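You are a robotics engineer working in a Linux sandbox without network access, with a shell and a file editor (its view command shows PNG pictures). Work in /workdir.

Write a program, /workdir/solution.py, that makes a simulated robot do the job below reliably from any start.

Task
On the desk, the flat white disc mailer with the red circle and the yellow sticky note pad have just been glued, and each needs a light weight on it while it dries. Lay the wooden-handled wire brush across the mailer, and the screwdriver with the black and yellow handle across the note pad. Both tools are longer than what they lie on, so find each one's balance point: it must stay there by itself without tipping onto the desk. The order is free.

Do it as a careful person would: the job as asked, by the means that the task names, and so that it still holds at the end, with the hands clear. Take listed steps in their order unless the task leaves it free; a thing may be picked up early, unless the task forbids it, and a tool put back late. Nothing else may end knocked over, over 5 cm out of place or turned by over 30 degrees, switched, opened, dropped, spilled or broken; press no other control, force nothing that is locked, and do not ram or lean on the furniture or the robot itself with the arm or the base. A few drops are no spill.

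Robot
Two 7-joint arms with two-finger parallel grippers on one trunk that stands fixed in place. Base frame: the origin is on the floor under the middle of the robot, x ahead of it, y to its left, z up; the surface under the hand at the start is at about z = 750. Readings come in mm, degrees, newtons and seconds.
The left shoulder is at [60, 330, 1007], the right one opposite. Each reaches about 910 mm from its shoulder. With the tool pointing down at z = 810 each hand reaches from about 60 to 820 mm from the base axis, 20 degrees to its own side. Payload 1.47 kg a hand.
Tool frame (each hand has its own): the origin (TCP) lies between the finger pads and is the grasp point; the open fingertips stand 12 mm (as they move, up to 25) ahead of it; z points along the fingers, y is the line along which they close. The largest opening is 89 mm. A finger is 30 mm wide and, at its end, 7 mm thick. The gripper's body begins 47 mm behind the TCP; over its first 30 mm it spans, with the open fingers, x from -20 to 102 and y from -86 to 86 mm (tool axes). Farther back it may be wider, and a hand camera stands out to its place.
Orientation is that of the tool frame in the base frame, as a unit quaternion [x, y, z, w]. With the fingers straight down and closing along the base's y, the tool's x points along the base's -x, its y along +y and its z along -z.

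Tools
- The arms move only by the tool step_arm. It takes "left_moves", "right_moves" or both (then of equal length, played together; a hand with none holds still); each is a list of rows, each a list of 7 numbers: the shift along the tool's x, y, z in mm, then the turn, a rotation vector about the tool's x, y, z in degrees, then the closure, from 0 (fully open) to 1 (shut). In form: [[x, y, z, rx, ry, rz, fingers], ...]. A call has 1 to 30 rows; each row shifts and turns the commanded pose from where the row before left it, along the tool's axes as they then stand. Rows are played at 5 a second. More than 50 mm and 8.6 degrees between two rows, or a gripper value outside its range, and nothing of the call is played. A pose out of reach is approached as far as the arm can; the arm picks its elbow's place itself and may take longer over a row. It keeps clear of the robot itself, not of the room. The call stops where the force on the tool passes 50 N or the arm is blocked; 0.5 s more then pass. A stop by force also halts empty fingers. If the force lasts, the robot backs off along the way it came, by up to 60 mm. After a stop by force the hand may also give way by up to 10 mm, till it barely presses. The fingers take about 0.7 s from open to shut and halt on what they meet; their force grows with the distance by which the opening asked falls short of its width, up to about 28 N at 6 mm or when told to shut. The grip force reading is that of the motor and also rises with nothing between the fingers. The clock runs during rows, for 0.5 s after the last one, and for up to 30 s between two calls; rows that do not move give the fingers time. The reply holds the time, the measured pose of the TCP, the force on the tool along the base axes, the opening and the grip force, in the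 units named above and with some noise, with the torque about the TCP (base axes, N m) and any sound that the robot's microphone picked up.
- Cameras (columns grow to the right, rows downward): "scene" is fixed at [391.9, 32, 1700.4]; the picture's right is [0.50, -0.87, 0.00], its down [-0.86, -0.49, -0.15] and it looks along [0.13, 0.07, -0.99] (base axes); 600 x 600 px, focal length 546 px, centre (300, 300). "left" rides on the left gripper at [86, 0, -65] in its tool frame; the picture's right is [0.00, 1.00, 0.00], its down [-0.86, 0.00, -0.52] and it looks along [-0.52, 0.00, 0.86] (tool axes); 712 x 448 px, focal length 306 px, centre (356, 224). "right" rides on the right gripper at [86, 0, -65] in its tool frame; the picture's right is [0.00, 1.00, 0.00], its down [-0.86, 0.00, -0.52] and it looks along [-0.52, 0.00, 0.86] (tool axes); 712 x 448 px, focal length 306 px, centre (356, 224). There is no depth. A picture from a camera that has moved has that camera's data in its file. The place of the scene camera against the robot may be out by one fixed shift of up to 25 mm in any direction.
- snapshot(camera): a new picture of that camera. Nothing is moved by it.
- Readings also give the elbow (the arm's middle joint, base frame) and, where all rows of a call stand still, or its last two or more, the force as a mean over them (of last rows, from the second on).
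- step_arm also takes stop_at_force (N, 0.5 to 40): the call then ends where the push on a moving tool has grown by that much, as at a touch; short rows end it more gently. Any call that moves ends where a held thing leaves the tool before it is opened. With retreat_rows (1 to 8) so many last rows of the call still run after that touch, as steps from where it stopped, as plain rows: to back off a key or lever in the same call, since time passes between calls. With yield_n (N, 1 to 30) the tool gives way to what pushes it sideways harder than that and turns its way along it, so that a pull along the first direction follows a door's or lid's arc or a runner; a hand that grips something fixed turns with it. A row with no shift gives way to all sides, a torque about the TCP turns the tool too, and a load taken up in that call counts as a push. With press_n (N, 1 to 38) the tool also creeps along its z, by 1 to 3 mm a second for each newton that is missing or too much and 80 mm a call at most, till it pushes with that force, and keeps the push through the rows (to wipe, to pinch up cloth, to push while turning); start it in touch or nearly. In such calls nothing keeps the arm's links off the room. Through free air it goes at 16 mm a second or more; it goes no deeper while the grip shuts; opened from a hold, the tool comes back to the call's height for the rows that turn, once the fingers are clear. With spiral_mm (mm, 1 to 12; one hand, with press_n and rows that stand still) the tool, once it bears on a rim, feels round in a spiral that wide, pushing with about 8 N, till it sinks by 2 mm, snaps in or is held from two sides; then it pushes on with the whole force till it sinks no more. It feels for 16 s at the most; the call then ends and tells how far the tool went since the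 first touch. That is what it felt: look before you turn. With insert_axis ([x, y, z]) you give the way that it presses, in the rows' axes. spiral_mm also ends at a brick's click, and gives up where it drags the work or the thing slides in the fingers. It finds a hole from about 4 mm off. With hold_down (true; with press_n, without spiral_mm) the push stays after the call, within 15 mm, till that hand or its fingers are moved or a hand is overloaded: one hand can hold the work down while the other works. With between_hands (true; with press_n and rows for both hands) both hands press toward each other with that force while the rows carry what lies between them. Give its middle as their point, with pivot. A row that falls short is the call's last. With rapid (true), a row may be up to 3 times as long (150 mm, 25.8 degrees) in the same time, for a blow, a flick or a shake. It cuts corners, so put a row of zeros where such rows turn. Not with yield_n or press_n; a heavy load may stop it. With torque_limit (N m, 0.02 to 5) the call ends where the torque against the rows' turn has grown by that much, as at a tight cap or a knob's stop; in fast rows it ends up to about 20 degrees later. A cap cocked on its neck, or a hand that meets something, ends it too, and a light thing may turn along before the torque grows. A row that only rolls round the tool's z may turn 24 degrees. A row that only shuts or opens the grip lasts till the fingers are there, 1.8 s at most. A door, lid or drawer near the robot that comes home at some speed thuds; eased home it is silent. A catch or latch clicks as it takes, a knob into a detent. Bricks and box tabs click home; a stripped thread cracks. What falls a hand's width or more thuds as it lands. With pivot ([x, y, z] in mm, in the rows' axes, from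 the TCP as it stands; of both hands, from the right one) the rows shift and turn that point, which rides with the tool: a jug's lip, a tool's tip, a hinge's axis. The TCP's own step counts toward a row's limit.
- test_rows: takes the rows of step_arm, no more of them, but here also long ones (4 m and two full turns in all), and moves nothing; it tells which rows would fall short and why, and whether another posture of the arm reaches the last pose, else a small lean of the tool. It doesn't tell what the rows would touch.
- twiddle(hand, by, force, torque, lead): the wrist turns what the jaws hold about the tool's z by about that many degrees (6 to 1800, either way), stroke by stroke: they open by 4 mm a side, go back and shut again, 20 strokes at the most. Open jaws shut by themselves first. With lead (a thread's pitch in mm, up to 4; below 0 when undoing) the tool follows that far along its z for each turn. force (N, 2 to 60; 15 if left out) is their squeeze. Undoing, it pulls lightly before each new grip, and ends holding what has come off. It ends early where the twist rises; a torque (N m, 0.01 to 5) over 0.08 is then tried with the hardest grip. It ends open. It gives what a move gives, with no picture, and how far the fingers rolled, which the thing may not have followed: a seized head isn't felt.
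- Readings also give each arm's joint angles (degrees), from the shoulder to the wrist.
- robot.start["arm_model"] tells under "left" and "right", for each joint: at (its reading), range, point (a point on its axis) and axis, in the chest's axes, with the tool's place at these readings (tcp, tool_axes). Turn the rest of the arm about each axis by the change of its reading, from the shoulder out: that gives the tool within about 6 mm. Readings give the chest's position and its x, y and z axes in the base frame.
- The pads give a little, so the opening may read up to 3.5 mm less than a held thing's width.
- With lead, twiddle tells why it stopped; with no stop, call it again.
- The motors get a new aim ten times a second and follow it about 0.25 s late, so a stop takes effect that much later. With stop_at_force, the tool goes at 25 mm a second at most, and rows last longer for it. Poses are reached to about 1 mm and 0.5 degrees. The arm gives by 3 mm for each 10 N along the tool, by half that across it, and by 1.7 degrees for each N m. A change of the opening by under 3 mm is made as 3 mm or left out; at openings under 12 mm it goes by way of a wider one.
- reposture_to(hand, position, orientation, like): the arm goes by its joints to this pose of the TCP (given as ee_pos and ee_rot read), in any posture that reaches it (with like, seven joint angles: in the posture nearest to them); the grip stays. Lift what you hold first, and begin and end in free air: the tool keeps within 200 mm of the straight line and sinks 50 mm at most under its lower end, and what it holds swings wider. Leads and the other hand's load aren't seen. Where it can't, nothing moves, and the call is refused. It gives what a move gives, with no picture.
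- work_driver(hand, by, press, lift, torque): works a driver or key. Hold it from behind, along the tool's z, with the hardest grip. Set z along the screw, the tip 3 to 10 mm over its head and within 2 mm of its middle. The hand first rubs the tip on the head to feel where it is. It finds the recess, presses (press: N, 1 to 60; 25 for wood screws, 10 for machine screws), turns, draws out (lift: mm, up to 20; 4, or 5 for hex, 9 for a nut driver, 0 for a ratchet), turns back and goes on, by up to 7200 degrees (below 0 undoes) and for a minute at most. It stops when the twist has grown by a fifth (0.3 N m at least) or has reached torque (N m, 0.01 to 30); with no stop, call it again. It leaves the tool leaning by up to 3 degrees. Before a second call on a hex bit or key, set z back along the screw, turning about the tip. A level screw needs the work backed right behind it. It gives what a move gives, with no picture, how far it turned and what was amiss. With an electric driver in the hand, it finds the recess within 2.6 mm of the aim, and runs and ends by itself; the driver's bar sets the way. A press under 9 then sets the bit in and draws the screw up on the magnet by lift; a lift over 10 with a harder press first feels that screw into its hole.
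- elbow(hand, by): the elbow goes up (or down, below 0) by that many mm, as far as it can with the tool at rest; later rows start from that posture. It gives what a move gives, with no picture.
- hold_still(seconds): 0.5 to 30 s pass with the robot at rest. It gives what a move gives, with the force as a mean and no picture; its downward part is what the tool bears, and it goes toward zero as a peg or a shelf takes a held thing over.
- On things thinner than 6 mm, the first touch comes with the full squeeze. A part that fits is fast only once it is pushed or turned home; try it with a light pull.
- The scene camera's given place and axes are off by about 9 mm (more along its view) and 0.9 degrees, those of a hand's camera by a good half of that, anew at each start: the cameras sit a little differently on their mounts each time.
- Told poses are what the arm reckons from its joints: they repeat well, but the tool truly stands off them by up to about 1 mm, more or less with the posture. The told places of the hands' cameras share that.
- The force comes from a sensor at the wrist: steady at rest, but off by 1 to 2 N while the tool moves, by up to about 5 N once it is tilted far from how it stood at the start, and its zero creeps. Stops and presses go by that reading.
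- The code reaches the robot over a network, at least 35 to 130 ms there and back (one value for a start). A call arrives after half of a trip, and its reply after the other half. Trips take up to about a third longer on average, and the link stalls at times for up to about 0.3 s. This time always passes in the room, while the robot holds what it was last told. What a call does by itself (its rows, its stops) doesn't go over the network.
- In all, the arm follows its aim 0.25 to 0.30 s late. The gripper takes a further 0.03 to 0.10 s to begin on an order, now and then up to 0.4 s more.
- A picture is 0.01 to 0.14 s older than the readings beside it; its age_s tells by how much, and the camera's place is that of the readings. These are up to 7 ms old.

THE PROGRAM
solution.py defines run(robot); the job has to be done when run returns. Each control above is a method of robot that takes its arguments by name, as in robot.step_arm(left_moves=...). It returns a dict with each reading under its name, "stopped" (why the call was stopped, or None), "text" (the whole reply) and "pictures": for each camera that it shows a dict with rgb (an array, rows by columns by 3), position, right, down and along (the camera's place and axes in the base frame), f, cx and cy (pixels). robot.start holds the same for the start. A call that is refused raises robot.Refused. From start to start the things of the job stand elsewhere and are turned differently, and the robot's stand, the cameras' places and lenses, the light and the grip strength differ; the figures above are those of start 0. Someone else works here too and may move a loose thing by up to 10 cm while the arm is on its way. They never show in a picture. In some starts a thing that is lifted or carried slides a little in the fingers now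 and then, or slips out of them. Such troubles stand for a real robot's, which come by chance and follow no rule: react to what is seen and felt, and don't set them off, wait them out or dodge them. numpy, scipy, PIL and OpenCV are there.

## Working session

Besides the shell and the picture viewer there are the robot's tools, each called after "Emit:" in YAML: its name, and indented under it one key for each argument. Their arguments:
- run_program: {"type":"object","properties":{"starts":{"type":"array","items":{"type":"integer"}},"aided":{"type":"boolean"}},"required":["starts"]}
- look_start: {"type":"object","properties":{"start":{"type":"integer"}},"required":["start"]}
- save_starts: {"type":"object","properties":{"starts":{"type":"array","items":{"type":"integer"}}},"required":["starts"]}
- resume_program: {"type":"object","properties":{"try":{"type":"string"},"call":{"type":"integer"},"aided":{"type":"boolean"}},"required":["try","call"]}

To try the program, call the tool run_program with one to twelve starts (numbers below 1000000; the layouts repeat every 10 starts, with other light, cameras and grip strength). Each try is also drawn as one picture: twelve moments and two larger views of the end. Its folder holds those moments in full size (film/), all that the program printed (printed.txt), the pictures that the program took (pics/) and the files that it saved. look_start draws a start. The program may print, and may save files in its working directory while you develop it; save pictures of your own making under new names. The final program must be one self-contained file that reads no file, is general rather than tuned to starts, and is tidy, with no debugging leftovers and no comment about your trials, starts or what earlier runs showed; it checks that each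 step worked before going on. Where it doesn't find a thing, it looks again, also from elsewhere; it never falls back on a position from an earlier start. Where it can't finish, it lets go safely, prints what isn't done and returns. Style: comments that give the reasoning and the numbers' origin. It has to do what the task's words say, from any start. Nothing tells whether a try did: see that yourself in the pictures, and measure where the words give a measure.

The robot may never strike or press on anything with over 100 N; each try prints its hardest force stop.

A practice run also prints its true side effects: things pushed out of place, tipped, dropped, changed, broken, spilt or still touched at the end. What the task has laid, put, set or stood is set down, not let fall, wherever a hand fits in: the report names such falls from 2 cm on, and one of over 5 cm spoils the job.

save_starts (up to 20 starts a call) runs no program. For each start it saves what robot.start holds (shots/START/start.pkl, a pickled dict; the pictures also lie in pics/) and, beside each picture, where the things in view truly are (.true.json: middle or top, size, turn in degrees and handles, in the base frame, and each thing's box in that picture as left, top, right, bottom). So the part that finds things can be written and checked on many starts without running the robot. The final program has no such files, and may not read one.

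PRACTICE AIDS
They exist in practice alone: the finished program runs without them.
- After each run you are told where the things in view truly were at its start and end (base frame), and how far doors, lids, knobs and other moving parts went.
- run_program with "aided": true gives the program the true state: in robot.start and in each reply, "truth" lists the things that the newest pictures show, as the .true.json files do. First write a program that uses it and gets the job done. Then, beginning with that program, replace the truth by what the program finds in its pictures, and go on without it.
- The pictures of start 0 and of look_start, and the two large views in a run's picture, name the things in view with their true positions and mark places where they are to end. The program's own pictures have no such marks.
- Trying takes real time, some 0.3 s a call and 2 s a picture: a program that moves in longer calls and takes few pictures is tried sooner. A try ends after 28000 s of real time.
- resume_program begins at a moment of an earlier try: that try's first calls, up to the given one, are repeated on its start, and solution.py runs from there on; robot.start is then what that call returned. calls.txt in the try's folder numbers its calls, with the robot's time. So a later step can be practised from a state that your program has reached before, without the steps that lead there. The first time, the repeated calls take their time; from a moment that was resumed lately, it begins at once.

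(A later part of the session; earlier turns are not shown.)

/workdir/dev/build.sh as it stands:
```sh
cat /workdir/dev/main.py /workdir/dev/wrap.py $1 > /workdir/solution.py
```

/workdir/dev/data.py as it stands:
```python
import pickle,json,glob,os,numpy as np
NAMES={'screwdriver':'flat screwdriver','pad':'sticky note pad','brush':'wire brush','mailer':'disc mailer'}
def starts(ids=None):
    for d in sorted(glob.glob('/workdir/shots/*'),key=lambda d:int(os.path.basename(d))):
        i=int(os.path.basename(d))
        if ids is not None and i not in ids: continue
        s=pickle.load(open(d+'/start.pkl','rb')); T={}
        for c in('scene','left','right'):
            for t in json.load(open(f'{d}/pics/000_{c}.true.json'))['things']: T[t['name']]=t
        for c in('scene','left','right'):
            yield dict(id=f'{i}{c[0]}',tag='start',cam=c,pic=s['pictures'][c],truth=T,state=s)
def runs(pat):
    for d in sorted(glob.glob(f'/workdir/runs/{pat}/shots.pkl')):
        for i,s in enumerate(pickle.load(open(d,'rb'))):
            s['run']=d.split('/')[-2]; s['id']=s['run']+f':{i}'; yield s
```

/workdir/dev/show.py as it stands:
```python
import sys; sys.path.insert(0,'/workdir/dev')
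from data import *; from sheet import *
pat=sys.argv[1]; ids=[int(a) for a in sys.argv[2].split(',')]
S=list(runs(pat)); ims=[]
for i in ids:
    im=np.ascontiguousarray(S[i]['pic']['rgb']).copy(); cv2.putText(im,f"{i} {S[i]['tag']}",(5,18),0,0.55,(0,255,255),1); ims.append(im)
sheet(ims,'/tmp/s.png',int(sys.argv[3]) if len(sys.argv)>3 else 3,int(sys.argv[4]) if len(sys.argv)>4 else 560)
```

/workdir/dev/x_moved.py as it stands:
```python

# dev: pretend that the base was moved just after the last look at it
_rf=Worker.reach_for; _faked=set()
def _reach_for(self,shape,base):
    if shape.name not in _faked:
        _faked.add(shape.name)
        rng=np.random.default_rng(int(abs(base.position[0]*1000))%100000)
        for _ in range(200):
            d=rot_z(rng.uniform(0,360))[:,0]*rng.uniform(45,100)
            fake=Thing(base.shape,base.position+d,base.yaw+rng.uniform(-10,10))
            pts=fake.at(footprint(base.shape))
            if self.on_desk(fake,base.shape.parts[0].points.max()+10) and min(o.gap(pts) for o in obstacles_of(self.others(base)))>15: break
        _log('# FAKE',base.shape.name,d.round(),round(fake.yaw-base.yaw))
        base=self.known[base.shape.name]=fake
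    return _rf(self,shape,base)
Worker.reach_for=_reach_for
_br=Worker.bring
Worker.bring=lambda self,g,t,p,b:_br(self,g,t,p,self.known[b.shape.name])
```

View /workdir/runs/021_start9/film.png

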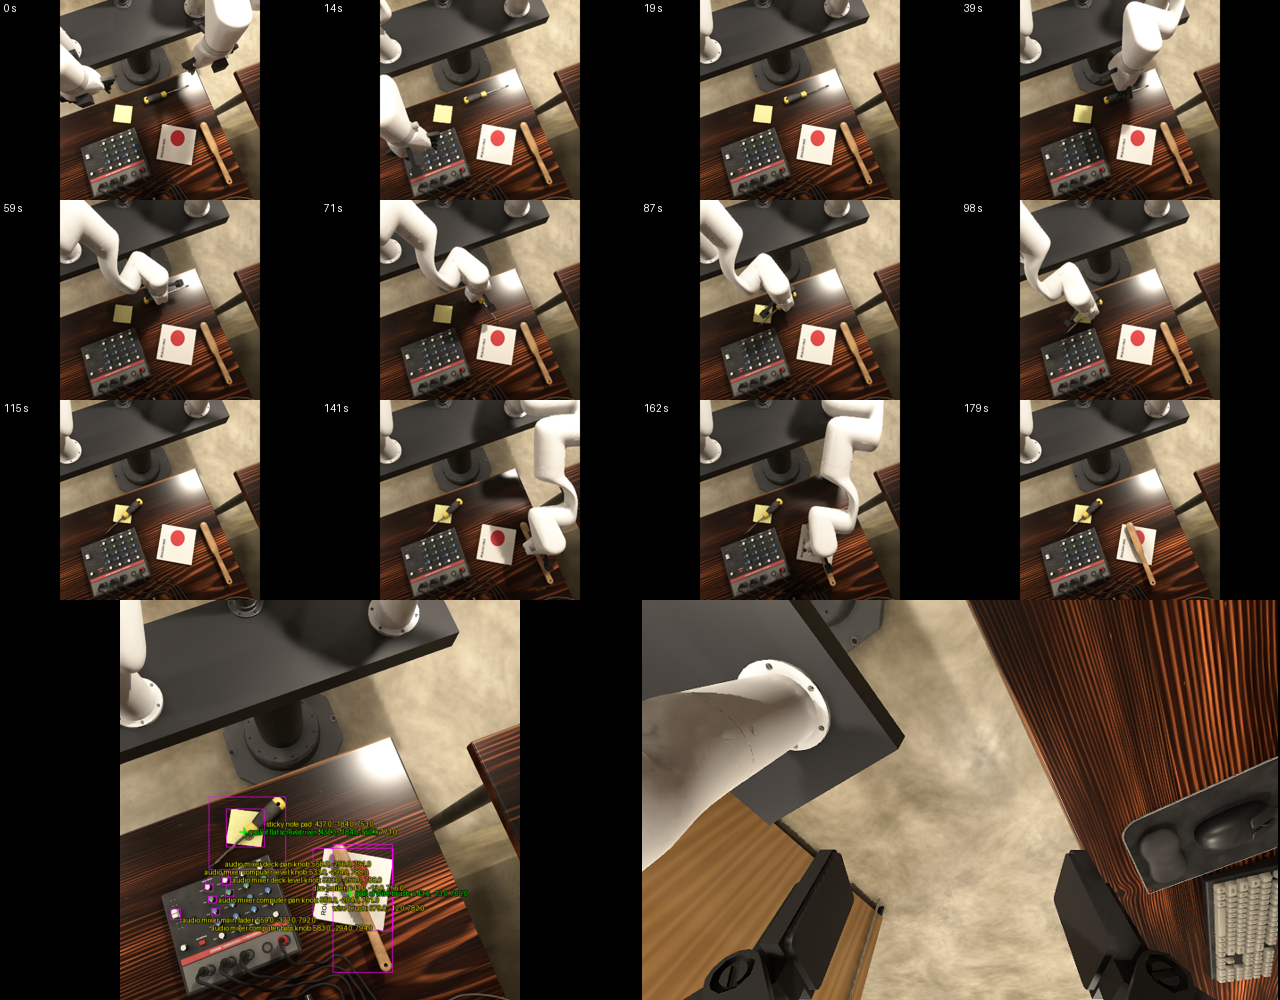

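Emit:
run_program:
  starts: [0,2,4,6,8,13]
  aided: true

```text
start 0: the program crashed; ended at 39 s after 21 calls; force stops 0; side effects: none; picture: runs/022_start0/film.png
truly, at the start (base frame, mm): flat screwdriver middle [469.0, 165.0, 765.0], turned 92.0 degrees; sticky note pad middle [448.0, -13.0, 753.0], turned -44.0 degrees; wire brush middle [742.0, 184.0, 770.0], turned -10.0 degrees; disc mailer middle [712.0, 30.0, 756.0], turned 116.0 degrees; audio mixer mic level knob middle [583.0, -130.0, 788.0], turned to 0.0 degrees (shut 0.0, open 270.0); remote control power key middle [714.0, 423.0, 976.0], slid to -0.0 (shut 0.0, open 3.0); audio mixer guest level knob middle [583.0, -168.0, 788.0], turned to 0.0 degrees (shut 0.0, open 270.0); audio mixer mic pan knob middle [608.0, -130.0, 791.0], turned to 135.0 degrees (shut 0.0, open 270.0); audio mixer guest pan knob middle [608.0, -168.0, 791.0], turned to 135.0 degrees (shut 0.0, open 270.0); audio mixer mic bass knob middle [633.0, -130.0, 794.0], turned to 135.0 degrees (shut 0.0, open 270.0); audio mixer deck level knob middle [583.0, -206.0, 788.0], turned to 0.0 degrees (shut 0.0, open 270.0); audio mixer guest bass knob middle [633.0, -168.0, 794.0], turned to 135.0 degrees (shut 0.0, open 270.0); audio mixer deck pan knob middle [608.0, -206.0, 791.0], turned to 135.0 degrees (shut 0.0, open 270.0); remote control input key middle [751.0, 416.0, 976.0], slid to -0.0 (shut 0.0, open 3.0); audio mixer mic treble knob middle [659.0, -130.0, 797.0], turned to 135.0 degrees (shut 0.0, open 270.0); audio mixer computer level knob middle [583.0, -244.0, 788.0], turned to 135.0 degrees (shut 0.0, open 270.0)
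truly, at the end (base frame, mm): flat screwdriver middle [469.0, 165.0, 765.0], turned 92.0 degrees; sticky note pad middle [448.0, -13.0, 753.0], turned -44.0 degrees; wire brush middle [742.0, 184.0, 770.0], turned -10.0 degrees; disc mailer middle [712.0, 30.0, 756.0], turned 116.0 degrees; audio mixer mic level knob middle [583.0, -130.0, 788.0], turned to 0.0 degrees (shut 0.0, open 270.0); audio mixer mic pan knob middle [608.0, -130.0, 791.0], turned to 135.0 degrees (shut 0.0, open 270.0); audio mixer mic bass knob middle [633.0, -130.0, 794.0], turned to 135.0 degrees (shut 0.0, open 270.0); audio mixer mic treble knob middle [659.0, -130.0, 797.0], turned to 135.0 degrees (shut 0.0, open 270.0); audio mixer guest level knob middle [583.0, -168.0, 788.0], turned to 0.0 degrees (shut 0.0, open 270.0); audio mixer guest pan knob middle [608.0, -168.0, 791.0], turned to 135.0 degrees (shut 0.0, open 270.0); audio mixer mic gain knob middle [684.0, -130.0, 800.0], turned to 0.0 degrees (shut 0.0, open 270.0); audio mixer guest bass knob middle [633.0, -168.0, 794.0], turned to 135.0 degrees (shut 0.0, open 270.0); remote control power key middle [714.0, 423.0, 976.0], slid to -0.0 (shut 0.0, open 3.0); audio mixer guest treble knob middle [659.0, -168.0, 797.0], turned to 135.0 degrees (shut 0.0, open 270.0); audio mixer deck level knob middle [583.0, -206.0, 788.0], turned to 0.0 degrees (shut 0.0, open 270.0); mixer mic plug middle [734.0, -130.0, 832.0], turned -90.0 degrees
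truly, parts that move: audio mixer mic level knob turns from 0 (shut) to 270 (open) degrees: 0 at the start, 0 to 0 on the way, 0 at the end; remote control power key slides from 0 (shut) to 3 (open) mm: -0 at the start, -0 to -0 on the way, -0 at the end; audio mixer guest level knob turns from 0 (shut) to 270 (open) degrees: 0 at the start, 0 to 0 on the way, 0 at the end; audio mixer mic pan knob turns from 0 (shut) to 270 (open) degrees: 135 at the start, 135 to 135 on the way, 135 at the end; audio mixer guest pan knob turns from 0 (shut) to 270 (open) degrees: 135 at the start, 135 to 135 on the way, 135 at the end; audio mixer mic bass knob turns from 0 (shut) to 270 (open) degrees: 135 at the start, 135 to 135 on the way, 135 at the end; audio mixer deck level knob turns from 0 (shut) to 270 (open) degrees: 0 at the start, 0 to 0 on the way, 0 at the end; audio mixer guest bass knob turns from 0 (shut) to 270 (open) degrees: 135 at the start, 135 to 135 on the way, 135 at the end
Traceback (most recent call last):
  File "solution.py", line 1168, in run
    try: _run(_Proxy(robot))
         ~~~~^^^^^^^^^^^^^^^
  File "solution.py", line 1114, in run
    undone = Worker(robot).work()
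  File "solution.py", line 1103, in work
    if self.attempt(self.lay, tool):
       ~~~~~~~~~~~~^^^^^^^^^^^^^^^^
  File "solution.py", line 1081, in attempt
    step(*arguments)
    ~~~~^^^^^^^^^^^^
  File "solution.py", line 1074, in lay
    grasp, tool, place = self.reach_for(shape, base)
                         ~~~~~~~~~~~~~~^^^^^^^^^^^^^
  File "solution.py", line 1181, in _reach_for
    if self.on_desk(fake,base.shape.parts[0].points.max()+10) and min(o.gap(pts) for o in obstacles_of(self.others(base)))>15: break
       ^^^^^^^^^^^^
AttributeError: 'Worker' object has no attribute 'on_desk'

start 2: the program crashed; ended at 41 s after 21 calls; force stops 0; side effects: none; picture: runs/022_start2/film.png
truly, at the start (base frame, mm): flat screwdriver middle [483.0, 131.0, 765.0], turned -173.0 degrees; sticky note pad middle [469.0, -189.0, 753.0], turned -74.0 degrees; wire brush middle [803.0, 134.0, 770.0], turned -9.0 degrees; disc mailer middle [689.0, -41.0, 756.0], turned 108.0 degrees; audio mixer mic level knob middle [583.0, -180.0, 788.0], turned to 0.0 degrees (shut 0.0, open 270.0); audio mixer guest level knob middle [583.0, -218.0, 788.0], turned to 0.0 degrees (shut 0.0, open 270.0); audio mixer mic pan knob middle [608.0, -180.0, 791.0], turned to 135.0 degrees (shut 0.0, open 270.0); audio mixer deck level knob middle [583.0, -256.0, 788.0], turned to 0.0 degrees (shut 0.0, open 270.0); audio mixer guest pan knob middle [608.0, -218.0, 791.0], turned to 135.0 degrees (shut 0.0, open 270.0); audio mixer mic bass knob middle [633.0, -180.0, 794.0], turned to 135.0 degrees (shut 0.0, open 270.0); audio mixer deck pan knob middle [608.0, -256.0, 791.0], turned to 135.0 degrees (shut 0.0, open 270.0); audio mixer computer level knob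 middle [583.0, -294.0, 788.0], turned to 135.0 degrees (shut 0.0, open 270.0); audio mixer guest bass knob middle [633.0, -218.0, 794.0], turned to 135.0 degrees (shut 0.0, open 270.0); audio mixer deck bass knob middle [633.0, -256.0, 794.0], turned to 135.0 degrees (shut 0.0, open 270.0); audio mixer mic treble knob middle [659.0, -180.0, 797.0], turned to 135.0 degrees (shut 0.0, open 270.0); audio mixer computer pan knob middle [608.0, -294.0, 791.0], turned to 135.0 degrees (shut 0.0, open 270.0)
truly, at the end (base frame, mm): flat screwdriver middle [483.0, 131.0, 765.0], turned -173.0 degrees; sticky note pad middle [469.0, -189.0, 753.0], turned -74.0 degrees; wire brush middle [803.0, 134.0, 770.0], turned -9.0 degrees; disc mailer middle [689.0, -41.0, 756.0], turned 108.0 degrees; remote control middle [785.0, 360.0, 963.0], turned 80.0 degrees; audio mixer mic level knob middle [583.0, -180.0, 788.0], turned to 0.0 degrees (shut 0.0, open 270.0); audio mixer mic pan knob middle [608.0, -180.0, 791.0], turned to 135.0 degrees (shut 0.0, open 270.0); audio mixer mic bass knob middle [633.0, -180.0, 794.0], turned to 135.0 degrees (shut 0.0, open 270.0); audio mixer mic treble knob middle [659.0, -180.0, 797.0], turned to 135.0 degrees (shut 0.0, open 270.0); audio mixer mic gain knob middle [684.0, -180.0, 800.0], turned to 0.0 degrees (shut 0.0, open 270.0); mixer mic plug middle [734.0, -180.0, 832.0], turned -90.0 degrees; audio mixer guest level knob middle [583.0, -218.0, 788.0], turned to 0.0 degrees (shut 0.0, open 270.0); audio mixer guest pan knob middle [608.0, -218.0, 791.0], turned to 135.0 degrees (shut 0.0, open 270.0); audio mixer guest bass knob middle [633.0, -218.0, 794.0], turned to 135.0 degrees (shut 0.0, open 270.0); audio mixer guest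 treble knob middle [659.0, -218.0, 797.0], turned to 135.0 degrees (shut 0.0, open 270.0); audio mixer guest gain knob middle [684.0, -218.0, 800.0], turned to 0.0 degrees (shut 0.0, open 270.0)
truly, parts that move: audio mixer mic level knob turns from 0 (shut) to 270 (open) degrees: 0 at the start, 0 to 0 on the way, 0 at the end; audio mixer guest level knob turns from 0 (shut) to 270 (open) degrees: 0 at the start, 0 to 0 on the way, 0 at the end; audio mixer mic pan knob turns from 0 (shut) to 270 (open) degrees: 135 at the start, 135 to 135 on the way, 135 at the end; audio mixer deck level knob turns from 0 (shut) to 270 (open) degrees: 0 at the start, 0 to 0 on the way, 0 at the end; audio mixer guest pan knob turns from 0 (shut) to 270 (open) degrees: 135 at the start, 135 to 135 on the way, 135 at the end; audio mixer mic bass knob turns from 0 (shut) to 270 (open) degrees: 135 at the start, 135 to 135 on the way, 135 at the end; audio mixer deck pan knob turns from 0 (shut) to 270 (open) degrees: 135 at the start, 135 to 135 on the way, 135 at the end; audio mixer computer level knob turns from 0 (shut) to 270 (open) degrees: 135 at the start, 135 to 135 on the way, 135 at the end
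Traceback (most recent call last):
  File "solution.py", line 1168, in run
    try: _run(_Proxy(robot))
         ~~~~^^^^^^^^^^^^^^^
  File "solution.py", line 1114, in run
    undone = Worker(robot).work()
  File "solution.py", line 1103, in work
    if self.attempt(self.lay, tool):
       ~~~~~~~~~~~~^^^^^^^^^^^^^^^^
  File "solution.py", line 1081, in attempt
    step(*arguments)
    ~~~~^^^^^^^^^^^^
  File "solution.py", line 1074, in lay
    grasp, tool, place = self.reach_for(shape, base)
                         ~~~~~~~~~~~~~~^^^^^^^^^^^^^
  File "solution.py", line 1181, in _reach_for
    if self.on_desk(fake,base.shape.parts[0].points.max()+10) and min(o.gap(pts) for o in obstacles_of(self.others(base)))>15: break
       ^^^^^^^^^^^^
AttributeError: 'Worker' object has no attribute 'on_desk'

start 4: the program crashed; ended at 40 s after 21 calls; force stops 0; side effects: none; picture: runs/022_start4/film.png
truly, at the start (base frame, mm): flat screwdriver middle [442.0, 39.0, 765.0], turned -110.0 degrees; sticky note pad middle [488.0, -270.0, 753.0], turned 95.0 degrees; wire brush middle [775.0, 186.0, 770.0], turned 7.0 degrees; disc mailer middle [586.0, 41.0, 756.0], turned 177.0 degrees; audio mixer computer level knob middle [583.0, -244.0, 788.0], turned to 135.0 degrees (shut 0.0, open 270.0); audio mixer deck level knob middle [583.0, -206.0, 788.0], turned to 0.0 degrees (shut 0.0, open 270.0); audio mixer computer pan knob middle [608.0, -244.0, 791.0], turned to 135.0 degrees (shut 0.0, open 270.0); audio mixer guest level knob middle [583.0, -168.0, 788.0], turned to 0.0 degrees (shut 0.0, open 270.0); audio mixer deck pan knob middle [608.0, -206.0, 791.0], turned to 135.0 degrees (shut 0.0, open 270.0); audio mixer guest pan knob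 middle [608.0, -168.0, 791.0], turned to 135.0 degrees (shut 0.0, open 270.0); audio mixer computer bass knob middle [633.0, -244.0, 794.0], turned to 135.0 degrees (shut 0.0, open 270.0); audio mixer main fader middle [609.0, -322.0, 792.0], slid to 30.0 (shut 0.0, open 60.0); audio mixer deck bass knob middle [633.0, -206.0, 794.0], turned to 135.0 degrees (shut 0.0, open 270.0); audio mixer mic level knob middle [583.0, -130.0, 788.0], turned to 0.0 degrees (shut 0.0, open 270.0); audio mixer guest bass knob middle [633.0, -168.0, 794.0], turned to 135.0 degrees (shut 0.0, open 270.0); audio mixer mic pan knob middle [608.0, -130.0, 791.0], turned to 135.0 degrees (shut 0.0, open 270.0)
truly, at the end (base frame, mm): flat screwdriver middle [442.0, 39.0, 765.0], turned -110.0 degrees; sticky note pad middle [488.0, -270.0, 753.0], turned 95.0 degrees; wire brush middle [775.0, 186.0, 770.0], turned 7.0 degrees; disc mailer middle [586.0, 41.0, 756.0], turned 177.0 degrees; audio mixer mic level knob middle [583.0, -130.0, 788.0], turned to 0.0 degrees (shut 0.0, open 270.0); audio mixer mic pan knob middle [608.0, -130.0, 791.0], turned to 135.0 degrees (shut 0.0, open 270.0); audio mixer mic bass knob middle [633.0, -130.0, 794.0], turned to 135.0 degrees (shut 0.0, open 270.0); audio mixer guest level knob middle [583.0, -168.0, 788.0], turned to 0.0 degrees (shut 0.0, open 270.0); audio mixer mic treble knob middle [659.0, -130.0, 797.0], turned to 135.0 degrees (shut 0.0, open 270.0); audio mixer guest pan knob middle [608.0, -168.0, 791.0], turned to 135.0 degrees (shut 0.0, open 270.0); audio mixer mic gain knob middle [684.0, -130.0, 800.0], turned to 0.0 degrees (shut 0.0, open 270.0); audio mixer guest bass knob middle [633.0, -168.0, 794.0], turned to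 135.0 degrees (shut 0.0, open 270.0); audio mixer guest treble knob middle [659.0, -168.0, 797.0], turned to 135.0 degrees (shut 0.0, open 270.0); audio mixer deck level knob middle [583.0, -206.0, 788.0], turned to 0.0 degrees (shut 0.0, open 270.0); audio mixer deck pan knob middle [608.0, -206.0, 791.0], turned to 135.0 degrees (shut 0.0, open 270.0); mixer mic plug middle [734.0, -130.0, 832.0], turned -90.0 degrees
truly, parts that move: audio mixer computer level knob turns from 0 (shut) to 270 (open) degrees: 135 at the start, 135 to 135 on the way, 135 at the end; audio mixer deck level knob turns from 0 (shut) to 270 (open) degrees: 0 at the start, 0 to 0 on the way, 0 at the end; audio mixer computer pan knob turns from 0 (shut) to 270 (open) degrees: 135 at the start, 135 to 135 on the way, 135 at the end; audio mixer guest level knob turns from 0 (shut) to 270 (open) degrees: 0 at the start, 0 to 0 on the way, 0 at the end; audio mixer deck pan knob turns from 0 (shut) to 270 (open) degrees: 135 at the start, 135 to 135 on the way, 135 at the end; audio mixer guest pan knob turns from 0 (shut) to 270 (open) degrees: 135 at the start, 135 to 135 on the way, 135 at the end; audio mixer computer bass knob turns from 0 (shut) to 270 (open) degrees: 135 at the start, 135 to 135 on the way, 135 at the end; audio mixer main fader slides from 0 (shut) to 60 (open) mm: 30 at the start, 30 to 30 on the way, 30 at the end
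Traceback (most recent call last):
  File "solution.py", line 1168, in run
    try: _run(_Proxy(robot))
         ~~~~^^^^^^^^^^^^^^^
  File "solution.py", line 1114, in run
    undone = Worker(robot).work()
  File "solution.py", line 1103, in work
    if self.attempt(self.lay, tool):
       ~~~~~~~~~~~~^^^^^^^^^^^^^^^^
  File "solution.py", line 1081, in attempt
    step(*arguments)
    ~~~~^^^^^^^^^^^^
  File "solution.py", line 1074, in lay
    grasp, tool, place = self.reach_for(shape, base)
                         ~~~~~~~~~~~~~~^^^^^^^^^^^^^
  File "solution.py", line 1181, in _reach_for
    if self.on_desk(fake,base.shape.parts[0].points.max()+10) and min(o.gap(pts) for o in obstacles_of(self.others(base)))>15: break
       ^^^^^^^^^^^^
AttributeError: 'Worker' object has no attribute 'on_desk'

start 6: the program crashed; ended at 44 s after 21 calls; force stops 0; side effects: none; picture: runs/022_start6/film.png
truly, at the start (base frame, mm): flat screwdriver middle [396.0, -21.0, 765.0], turned 79.0 degrees; sticky note pad middle [446.0, -320.0, 753.0], turned -62.0 degrees; wire brush middle [719.0, 117.0, 770.0], turned -179.0 degrees; disc mailer middle [599.0, -67.0, 756.0], turned 36.0 degrees; audio mixer computer level knob middle [533.0, -344.0, 788.0], turned to 135.0 degrees (shut 0.0, open 270.0); audio mixer deck level knob middle [533.0, -306.0, 788.0], turned to 0.0 degrees (shut 0.0, open 270.0); audio mixer computer pan knob middle [558.0, -344.0, 791.0], turned to 135.0 degrees (shut 0.0, open 270.0); audio mixer deck pan knob middle [558.0, -306.0, 791.0], turned to 135.0 degrees (shut 0.0, open 270.0); audio mixer guest level knob middle [533.0, -268.0, 788.0], turned to 0.0 degrees (shut 0.0, open 270.0); audio mixer guest pan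 knob middle [558.0, -268.0, 791.0], turned to 135.0 degrees (shut 0.0, open 270.0); audio mixer computer bass knob middle [583.0, -344.0, 794.0], turned to 135.0 degrees (shut 0.0, open 270.0); audio mixer deck bass knob middle [583.0, -306.0, 794.0], turned to 135.0 degrees (shut 0.0, open 270.0); audio mixer mic level knob middle [533.0, -230.0, 788.0], turned to 0.0 degrees (shut 0.0, open 270.0); audio mixer main fader middle [559.0, -422.0, 792.0], slid to 30.0 (shut 0.0, open 60.0); audio mixer guest bass knob middle [583.0, -268.0, 794.0], turned to 135.0 degrees (shut 0.0, open 270.0); audio mixer mic pan knob middle [558.0, -230.0, 791.0], turned to 135.0 degrees (shut 0.0, open 270.0)
truly, at the end (base frame, mm): flat screwdriver middle [396.0, -21.0, 765.0], turned 79.0 degrees; sticky note pad middle [446.0, -320.0, 753.0], turned -62.0 degrees; wire brush middle [719.0, 117.0, 770.0], turned -179.0 degrees; disc mailer middle [599.0, -67.0, 756.0], turned 36.0 degrees; audio mixer mic level knob middle [533.0, -230.0, 788.0], turned to 0.0 degrees (shut 0.0, open 270.0); audio mixer mic pan knob middle [558.0, -230.0, 791.0], turned to 135.0 degrees (shut 0.0, open 270.0); audio mixer guest level knob middle [533.0, -268.0, 788.0], turned to 0.0 degrees (shut 0.0, open 270.0); audio mixer mic bass knob middle [583.0, -230.0, 794.0], turned to 135.0 degrees (shut 0.0, open 270.0); audio mixer guest pan knob middle [558.0, -268.0, 791.0], turned to 135.0 degrees (shut 0.0, open 270.0); audio mixer mic treble knob middle [609.0, -230.0, 797.0], turned to 135.0 degrees (shut 0.0, open 270.0); audio mixer guest bass knob middle [583.0, -268.0, 794.0], turned to 135.0 degrees (shut 0.0, open 270.0); audio mixer deck level knob middle [533.0, -306.0, 788.0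], turned to 0.0 degrees (shut 0.0, open 270.0); audio mixer deck pan knob middle [558.0, -306.0, 791.0], turned to 135.0 degrees (shut 0.0, open 270.0); audio mixer mic gain knob middle [634.0, -230.0, 800.0], turned to 0.0 degrees (shut 0.0, open 270.0); audio mixer guest treble knob middle [609.0, -268.0, 797.0], turned to 135.0 degrees (shut 0.0, open 270.0); audio mixer deck bass knob middle [583.0, -306.0, 794.0], turned to 135.0 degrees (shut 0.0, open 270.0)
truly, parts that move: audio mixer computer level knob turns from 0 (shut) to 270 (open) degrees: 135 at the start, 135 to 135 on the way, 135 at the end; audio mixer deck level knob turns from 0 (shut) to 270 (open) degrees: 0 at the start, 0 to 0 on the way, 0 at the end; audio mixer computer pan knob turns from 0 (shut) to 270 (open) degrees: 135 at the start, 135 to 135 on the way, 135 at the end; audio mixer deck pan knob turns from 0 (shut) to 270 (open) degrees: 135 at the start, 135 to 135 on the way, 135 at the end; audio mixer guest level knob turns from 0 (shut) to 270 (open) degrees: 0 at the start, 0 to 0 on the way, 0 at the end; audio mixer guest pan knob turns from 0 (shut) to 270 (open) degrees: 135 at the start, 135 to 135 on the way, 135 at the end; audio mixer computer bass knob turns from 0 (shut) to 270 (open) degrees: 135 at the start, 135 to 135 on the way, 135 at the end; audio mixer deck bass knob turns from 0 (shut) to 270 (open) degrees: 135 at the start, 135 to 135 on the way, 135 at the end
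Traceback (most recent call last):
  File "solution.py", line 1168, in run
    try: _run(_Proxy(robot))
         ~~~~^^^^^^^^^^^^^^^
  File "solution.py", line 1114, in run
    undone = Worker(robot).work()
  File "solution.py", line 1103, in work
    if self.attempt(self.lay, tool):
       ~~~~~~~~~~~~^^^^^^^^^^^^^^^^
  File "solution.py", line 1081, in attempt
    step(*arguments)
    ~~~~^^^^^^^^^^^^
  File "solution.py", line 1074, in lay
    grasp, tool, place = self.reach_for(shape, base)
                         ~~~~~~~~~~~~~~^^^^^^^^^^^^^
  File "solution.py", line 1181, in _reach_for
    if self.on_desk(fake,base.shape.parts[0].points.max()+10) and min(o.gap(pts) for o in obstacles_of(self.others(base)))>15: break
       ^^^^^^^^^^^^
AttributeError: 'Worker' object has no attribute 'on_desk'

start 8: the program crashed; ended at 40 s after 20 calls; force stops 0; side effects: none; picture: runs/022_start8/film.png
truly, at the start (base frame, mm): flat screwdriver middle [405.0, -58.0, 765.0], turned -82.0 degrees; sticky note pad middle [387.0, -350.0, 753.0], turned 23.0 degrees; wire brush middle [616.0, 156.0, 770.0], turned 0.0 degrees; disc mailer middle [588.0, -15.0, 756.0], turned -158.0 degrees; audio mixer deck level knob middle [533.0, -256.0, 788.0], turned to 0.0 degrees (shut 0.0, open 270.0); audio mixer guest level knob middle [533.0, -218.0, 788.0], turned to 0.0 degrees (shut 0.0, open 270.0); audio mixer computer level knob middle [533.0, -294.0, 788.0], turned to 135.0 degrees (shut 0.0, open 270.0); audio mixer mic level knob middle [533.0, -180.0, 788.0], turned to 0.0 degrees (shut 0.0, open 270.0); audio mixer deck pan knob middle [558.0, -256.0, 791.0], turned to 135.0 degrees (shut 0.0, open 270.0); audio mixer guest pan knob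 middle [558.0, -218.0, 791.0], turned to 135.0 degrees (shut 0.0, open 270.0); audio mixer computer pan knob middle [558.0, -294.0, 791.0], turned to 135.0 degrees (shut 0.0, open 270.0); remote control power key middle [664.0, 373.0, 976.0], slid to -0.0 (shut 0.0, open 3.0); audio mixer mic pan knob middle [558.0, -180.0, 791.0], turned to 135.0 degrees (shut 0.0, open 270.0); audio mixer deck bass knob middle [583.0, -256.0, 794.0], turned to 135.0 degrees (shut 0.0, open 270.0); audio mixer guest bass knob middle [583.0, -218.0, 794.0], turned to 135.0 degrees (shut 0.0, open 270.0); audio mixer computer bass knob middle [583.0, -294.0, 794.0], turned to 135.0 degrees (shut 0.0, open 270.0)
truly, at the end (base frame, mm): flat screwdriver middle [405.0, -58.0, 765.0], turned -82.0 degrees; sticky note pad middle [387.0, -350.0, 753.0], turned 23.0 degrees; wire brush middle [616.0, 156.0, 770.0], turned 0.0 degrees; disc mailer middle [588.0, -15.0, 756.0], turned -158.0 degrees; audio mixer mic level knob middle [533.0, -180.0, 788.0], turned to 0.0 degrees (shut 0.0, open 270.0); audio mixer mic pan knob middle [558.0, -180.0, 791.0], turned to 135.0 degrees (shut 0.0, open 270.0); audio mixer guest level knob middle [533.0, -218.0, 788.0], turned to 0.0 degrees (shut 0.0, open 270.0); audio mixer mic bass knob middle [583.0, -180.0, 794.0], turned to 135.0 degrees (shut 0.0, open 270.0); audio mixer guest pan knob middle [558.0, -218.0, 791.0], turned to 135.0 degrees (shut 0.0, open 270.0); audio mixer mic treble knob middle [609.0, -180.0, 797.0], turned to 135.0 degrees (shut 0.0, open 270.0); audio mixer guest bass knob middle [583.0, -218.0, 794.0], turned to 135.0 degrees (shut 0.0, open 270.0); audio mixer deck level knob middle [533.0, -256.0, 788.0],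 turned to 0.0 degrees (shut 0.0, open 270.0); audio mixer mic gain knob middle [634.0, -180.0, 800.0], turned to 0.0 degrees (shut 0.0, open 270.0); audio mixer deck pan knob middle [558.0, -256.0, 791.0], turned to 135.0 degrees (shut 0.0, open 270.0); audio mixer guest treble knob middle [609.0, -218.0, 797.0], turned to 135.0 degrees (shut 0.0, open 270.0); audio mixer deck bass knob middle [583.0, -256.0, 794.0], turned to 135.0 degrees (shut 0.0, open 270.0)
truly, parts that move: audio mixer deck level knob turns from 0 (shut) to 270 (open) degrees: 0 at the start, 0 to 0 on the way, 0 at the end; audio mixer guest level knob turns from 0 (shut) to 270 (open) degrees: 0 at the start, 0 to 0 on the way, 0 at the end; audio mixer computer level knob turns from 0 (shut) to 270 (open) degrees: 135 at the start, 135 to 135 on the way, 135 at the end; audio mixer mic level knob turns from 0 (shut) to 270 (open) degrees: 0 at the start, 0 to 0 on the way, 0 at the end; audio mixer deck pan knob turns from 0 (shut) to 270 (open) degrees: 135 at the start, 135 to 135 on the way, 135 at the end; audio mixer guest pan knob turns from 0 (shut) to 270 (open) degrees: 135 at the start, 135 to 135 on the way, 135 at the end; audio mixer computer pan knob turns from 0 (shut) to 270 (open) degrees: 135 at the start, 135 to 135 on the way, 135 at the end; remote control power key slides from 0 (shut) to 3 (open) mm: -0 at the start, -0 to -0 on the way, -0 at the end
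Traceback (most recent call last):
  File "solution.py", line 1168, in run
    try: _run(_Proxy(robot))
         ~~~~^^^^^^^^^^^^^^^
  File "solution.py", line 1114, in run
    undone = Worker(robot).work()
  File "solution.py", line 1103, in work
    if self.attempt(self.lay, tool):
       ~~~~~~~~~~~~^^^^^^^^^^^^^^^^
  File "solution.py", line 1081, in attempt
    step(*arguments)
    ~~~~^^^^^^^^^^^^
  File "solution.py", line 1074, in lay
    grasp, tool, place = self.reach_for(shape, base)
                         ~~~~~~~~~~~~~~^^^^^^^^^^^^^
  File "solution.py", line 1181, in _reach_for
    if self.on_desk(fake,base.shape.parts[0].points.max()+10) and min(o.gap(pts) for o in obstacles_of(self.others(base)))>15: break
       ^^^^^^^^^^^^
AttributeError: 'Worker' object has no attribute 'on_desk'

start 13: the program crashed; ended at 40 s after 21 calls; force stops 0; side effects: none; picture: runs/022_start13/film.png
truly, at the start (base frame, mm): flat screwdriver middle [387.0, 106.0, 765.0], turned 91.0 degrees; sticky note pad middle [351.0, -159.0, 753.0], turned -34.0 degrees; wire brush middle [629.0, 202.0, 770.0], turned 11.0 degrees; disc mailer middle [521.0, 54.0, 756.0], turned -174.0 degrees; audio mixer mic level knob middle [483.0, -130.0, 788.0], turned to 0.0 degrees (shut 0.0, open 270.0); audio mixer mic pan knob middle [508.0, -130.0, 791.0], turned to 135.0 degrees (shut 0.0, open 270.0); audio mixer guest level knob middle [483.0, -168.0, 788.0], turned to 0.0 degrees (shut 0.0, open 270.0); audio mixer mic bass knob middle [533.0, -130.0, 794.0], turned to 135.0 degrees (shut 0.0, open 270.0); audio mixer guest pan knob middle [508.0, -168.0, 791.0], turned to 135.0 degrees (shut 0.0, open 270.0); audio mixer guest bass knob middle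 [533.0, -168.0, 794.0], turned to 135.0 degrees (shut 0.0, open 270.0); audio mixer mic treble knob middle [559.0, -130.0, 797.0], turned to 135.0 degrees (shut 0.0, open 270.0); audio mixer deck level knob middle [483.0, -206.0, 788.0], turned to 0.0 degrees (shut 0.0, open 270.0); audio mixer deck pan knob middle [508.0, -206.0, 791.0], turned to 135.0 degrees (shut 0.0, open 270.0); audio mixer guest treble knob middle [559.0, -168.0, 797.0], turned to 135.0 degrees (shut 0.0, open 270.0); audio mixer deck bass knob middle [533.0, -206.0, 794.0], turned to 135.0 degrees (shut 0.0, open 270.0); audio mixer mic gain knob middle [584.0, -130.0, 800.0], turned to 0.0 degrees (shut 0.0, open 270.0)
truly, at the end (base frame, mm): flat screwdriver middle [387.0, 106.0, 765.0], turned 91.0 degrees; sticky note pad middle [351.0, -159.0, 753.0], turned -34.0 degrees; wire brush middle [629.0, 202.0, 770.0], turned 11.0 degrees; disc mailer middle [521.0, 54.0, 756.0], turned -174.0 degrees; audio mixer mic level knob middle [483.0, -130.0, 788.0], turned to 0.0 degrees (shut 0.0, open 270.0); audio mixer mic pan knob middle [508.0, -130.0, 791.0], turned to 135.0 degrees (shut 0.0, open 270.0); audio mixer mic bass knob middle [533.0, -130.0, 794.0], turned to 135.0 degrees (shut 0.0, open 270.0); audio mixer guest level knob middle [483.0, -168.0, 788.0], turned to 0.0 degrees (shut 0.0, open 270.0); audio mixer mic treble knob middle [559.0, -130.0, 797.0], turned to 135.0 degrees (shut 0.0, open 270.0); audio mixer guest pan knob middle [508.0, -168.0, 791.0], turned to 135.0 degrees (shut 0.0, open 270.0); audio mixer guest bass knob middle [533.0, -168.0, 794.0], turned to 135.0 degrees (shut 0.0, open 270.0); audio mixer mic gain knob middle [584.0, -130.0, 800.0],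 turned to 0.0 degrees (shut 0.0, open 270.0); audio mixer guest treble knob middle [559.0, -168.0, 797.0], turned to 135.0 degrees (shut 0.0, open 270.0); audio mixer deck level knob middle [483.0, -206.0, 788.0], turned to 0.0 degrees (shut 0.0, open 270.0); audio mixer deck pan knob middle [508.0, -206.0, 791.0], turned to 135.0 degrees (shut 0.0, open 270.0); mixer mic plug middle [634.0, -130.0, 832.0], turned -90.0 degrees
truly, parts that move: audio mixer mic level knob turns from 0 (shut) to 270 (open) degrees: 0 at the start, 0 to 0 on the way, 0 at the end; audio mixer mic pan knob turns from 0 (shut) to 270 (open) degrees: 135 at the start, 135 to 135 on the way, 135 at the end; audio mixer guest level knob turns from 0 (shut) to 270 (open) degrees: 0 at the start, 0 to 0 on the way, 0 at the end; audio mixer mic bass knob turns from 0 (shut) to 270 (open) degrees: 135 at the start, 135 to 135 on the way, 135 at the end; audio mixer guest pan knob turns from 0 (shut) to 270 (open) degrees: 135 at the start, 135 to 135 on the way, 135 at the end; audio mixer guest bass knob turns from 0 (shut) to 270 (open) degrees: 135 at the start, 135 to 135 on the way, 135 at the end; audio mixer mic treble knob turns from 0 (shut) to 270 (open) degrees: 135 at the start, 135 to 135 on the way, 135 at the end; audio mixer deck level knob turns from 0 (shut) to 270 (open) degrees: 0 at the start, 0 to 0 on the way, 0 at the end
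Traceback (most recent call last):
  File "solution.py", line 1168, in run
    try: _run(_Proxy(robot))
         ~~~~^^^^^^^^^^^^^^^
  File "solution.py", line 1114, in run
    undone = Worker(robot).work()
  File "solution.py", line 1103, in work
    if self.attempt(self.lay, tool):
       ~~~~~~~~~~~~^^^^^^^^^^^^^^^^
  File "solution.py", line 1081, in attempt
    step(*arguments)
    ~~~~^^^^^^^^^^^^
  File "solution.py", line 1074, in lay
    grasp, tool, place = self.reach_for(shape, base)
                         ~~~~~~~~~~~~~~^^^^^^^^^^^^^
  File "solution.py", line 1181, in _reach_for
    if self.on_desk(fake,base.shape.parts[0].points.max()+10) and min(o.gap(pts) for o in obstacles_of(self.others(base)))>15: break
       ^^^^^^^^^^^^
AttributeError: 'Worker' object has no attribute 'on_desk'
```

```bash
cd /workdir; rm -rf runs/022_*; sed -i 's/self.on_desk(fake,base/on_desk(fake,self.others(base),base/' dev/x_moved.py; sh dev/build.sh dev/x_moved.py; tail -12 solution.py
```

```text
        rng=np.random.default_rng(int(abs(base.position[0]*1000))%100000)
        for _ in range(200):
            d=rot_z(rng.uniform(0,360))[:,0]*rng.uniform(45,100)
            fake=Thing(base.shape,base.position+d,base.yaw+rng.uniform(-10,10))
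            pts=fake.at(footprint(base.shape))
            if on_desk(fake,self.others(base),base.shape.parts[0].points.max()+10) and min(o.gap(pts) for o in obstacles_of(self.others(base)))>15: break
        _log('# FAKE',base.shape.name,d.round(),round(fake.yaw-base.yaw))
        base=self.known[base.shape.name]=fake
    return _rf(self,shape,base)
Worker.reach_for=_reach_for
_br=Worker.bring
Worker.bring=lambda self,g,t,p,b:_br(self,g,t,p,self.known[b.shape.name])
```

Emit:
run_program:
  starts: [0]
  aided: true

```text
start 0: the program ran to its end; ended at 235 s after 151 calls; force stops 0; side effects: none; picture: runs/023_start0/film.png
truly, at the start (base frame, mm): flat screwdriver middle [469.0, 165.0, 765.0], turned 92.0 degrees; sticky note pad middle [448.0, -13.0, 753.0], turned -44.0 degrees; wire brush middle [742.0, 184.0, 770.0], turned -10.0 degrees; disc mailer middle [712.0, 30.0, 756.0], turned 116.0 degrees; audio mixer mic level knob middle [583.0, -130.0, 788.0], turned to 0.0 degrees (shut 0.0, open 270.0); remote control power key middle [714.0, 423.0, 976.0], slid to -0.0 (shut 0.0, open 3.0); audio mixer guest level knob middle [583.0, -168.0, 788.0], turned to 0.0 degrees (shut 0.0, open 270.0); audio mixer mic pan knob middle [608.0, -130.0, 791.0], turned to 135.0 degrees (shut 0.0, open 270.0); audio mixer guest pan knob middle [608.0, -168.0, 791.0], turned to 135.0 degrees (shut 0.0, open 270.0); audio mixer mic bass knob middle [633.0, -130.0, 794.0], turned to 135.0 degrees (shut 0.0, open 270.0); audio mixer deck level knob middle [583.0, -206.0, 788.0], turned to 0.0 degrees (shut 0.0, open 270.0); audio mixer guest bass knob middle [633.0, -168.0, 794.0], turned to 135.0 degrees (shut 0.0, open 270.0); audio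 mixer deck pan knob middle [608.0, -206.0, 791.0], turned to 135.0 degrees (shut 0.0, open 270.0); remote control input key middle [751.0, 416.0, 976.0], slid to -0.0 (shut 0.0, open 3.0); audio mixer mic treble knob middle [659.0, -130.0, 797.0], turned to 135.0 degrees (shut 0.0, open 270.0); audio mixer computer level knob middle [583.0, -244.0, 788.0], turned to 135.0 degrees (shut 0.0, open 270.0)
truly, at the end (base frame, mm): flat screwdriver middle [440.0, 7.0, 771.0], turned 151.0 degrees; sticky note pad middle [448.0, -13.0, 753.0], turned -44.0 degrees; wire brush middle [679.0, 36.0, 782.0], turned -10.0 degrees; disc mailer middle [712.0, 30.0, 756.0], turned 116.0 degrees; remote control power key middle [714.0, 423.0, 976.0], slid to -0.0 (shut 0.0, open 3.0)
truly, parts that move: audio mixer mic level knob turns from 0 (shut) to 270 (open) degrees: 0 at the start, 0 to 0 on the way, 0 at the end; remote control power key slides from 0 (shut) to 3 (open) mm: -0 at the start, -0 to -0 on the way, -0 at the end; audio mixer guest level knob turns from 0 (shut) to 270 (open) degrees: 0 at the start, 0 to 0 on the way, 0 at the end; audio mixer mic pan knob turns from 0 (shut) to 270 (open) degrees: 135 at the start, 135 to 135 on the way, 135 at the end; audio mixer guest pan knob turns from 0 (shut) to 270 (open) degrees: 135 at the start, 135 to 135 on the way, 135 at the end; audio mixer mic bass knob turns from 0 (shut) to 270 (open) degrees: 135 at the start, 135 to 135 on the way, 135 at the end; audio mixer deck level knob turns from 0 (shut) to 270 (open) degrees: 0 at the start, 0 to 0 on the way, 0 at the end; audio mixer guest bass knob turns from 0 (shut) to 270 (open) degrees: 135 at the start, 135 to 135 on the way, 135 at the end
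Setback: the screwdriver is not seen to lie well.
Done: the screwdriver across the note pad.
Done: the wire brush across the disc mailer.
```

```bash
cd /workdir; grep -v '^    ' runs/023_start0/log.txt | grep -v 'update\|carry/look' | sed -n '14,70p' | cut -c1-170 | grep -v TRUTH
```

```text
# choose ('right', -42, 33, 0, 0, 29) -> [446.  21. 756.] 41 slant 5 (0.0s)
  snap 5 right inspect/look_down/look
# find note pad [448.4 -12.4 750. ] 46.5 s=0.59 ERR [-0.1  0.7] 90.5 tilt 0 (0.7s)
  snap 6 right find_curl/look
# find note pad [448.3 -12.2 750. ] 46.0 s=0.42 ERR [-0.3  0.7] 90.0 tilt 0 (0.6s)
# find_curl note pad [448.1 -12.2 750. ] -44.3 s=0.55 ERR [-0.4  0.6] -0.3 tilt 0 (1.1s)
  snap 7 right inspect/look_down/look
# find screwdriver [467.3 164.8 750. ] 92.1 s=0.44 ERR [-0.2  1.7] 0.1 tilt 0 (1.5s)
# lies_well False [-101.1  131.9    0. ] (0.0s)
# FAKE note pad [ 56. -48.   0.] 7
# choose ('left', -42, 33, 180, 0, 29) -> [495. -45. 756.] 168 slant 25 (0.1s)
  snap 8 left _reach_for/reach_for/look
# find screwdriver [514.4 145.1 750. ] 92.5 s=0.40 ERR [2.1 1.5] 0.5 tilt 0 (1.0s)
# choose ('left', -42, 33, 180, 0, 29) -> [495. -45. 756.] 168 slant 25 (0.1s)
  snap 9 left _reach_for/reach_for/look
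# find screwdriver [515.1 144.6 750. ] 91.9 s=0.38 ERR [1.7 0.9] -0.1 tilt 0 (1.0s)
# choose ('left', -42, 33, 180, 0, 29) -> [495. -45. 756.] 168 slant 25 (0.1s)
  snap 10 left <lambda>/bring/look
# find note pad None (0.5s)
  snap 23 left verify/look_down/look
# find screwdriver [495.1 -44.  756. ] 165.5 s=0.41 ERR [ 0.4 -2. ] -0.5 tilt 5 (0.9s)
# find note pad [445.6 -10.3 750. ] -44.8 s=0.60 ERR [-3.7  0.3] -0.8 tilt 0 (0.6s)
# lies_well False [69.3 17.   6. ] (0.0s)
  snap 24 scene survey/scene
# find screwdriver [492.9 -34.2 750. ] 164.9 s=0.49 ERR [  4.9 -10.9] -1.1 tilt 5 (1.4s)
# find wire brush [744.4 205.2 750. ] -10.3 s=0.61 ERR [-1.3 21.3] -0.3 tilt 0 (1.4s)
# find disc mailer [715.3  44.5 750. ] 116.4 s=0.63 ERR [11.6 -9.3] 0.4 tilt 0 (2.0s)
# find note pad [ 4.417e+02 -3.000e-01  7.500e+02] 45.7 s=0.65 ERR [-13.4   4.7] 89.7 tilt 0 (0.6s)
# choose ('left', -42, 33, 180, 0, 29) -> [436.  19. 756.] 151 slant 15 (0.0s)
  snap 25 left inspect/look_down/look
# find note pad [447.  -10.4 750. ] -44.5 s=0.54 ERR [-2.5  1.1] -0.5 tilt 0 (0.8s)
  snap 26 left find_curl/look
# find note pad [446.6  -9.8 750. ] -45.1 s=0.49 ERR [-3.3  1.3] -1.1 tilt 0 (0.6s)
# find_curl note pad [446.6  -9.8 750. ] -45.1 s=0.49 ERR [-3.3  1.3] -1.1 tilt 0 (1.3s)
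  snap 27 left inspect/look_down/look
# find screwdriver [494.3 -44.3 750. ] 165.7 s=0.41 ERR [ 1.1 -1.5] -0.3 tilt 5 (1.2s)
# lies_well False [68.4 15.7  0. ] (0.0s)
# choose ('left', -42, 33, 180, 0, 29) -> [441.   9. 756.] 150 slant 15 (0.0s)
  snap 28 left _reach_for/reach_for/look
# find screwdriver [494.3 -43.7 750. ] 165.6 s=0.35 ERR [ 1.3 -2. ] -0.4 tilt 5 (0.9s)
# choose ('left', -42, 33, 180, 0, 29) -> [441.   9. 756.] 150 slant 15 (0.0s)
  snap 29 left <lambda>/bring/look
```

```bash
cd /workdir; python3 dev/show.py 023_start0 16,18,20,22,23,28 3 480
```

```text
(no output)
```

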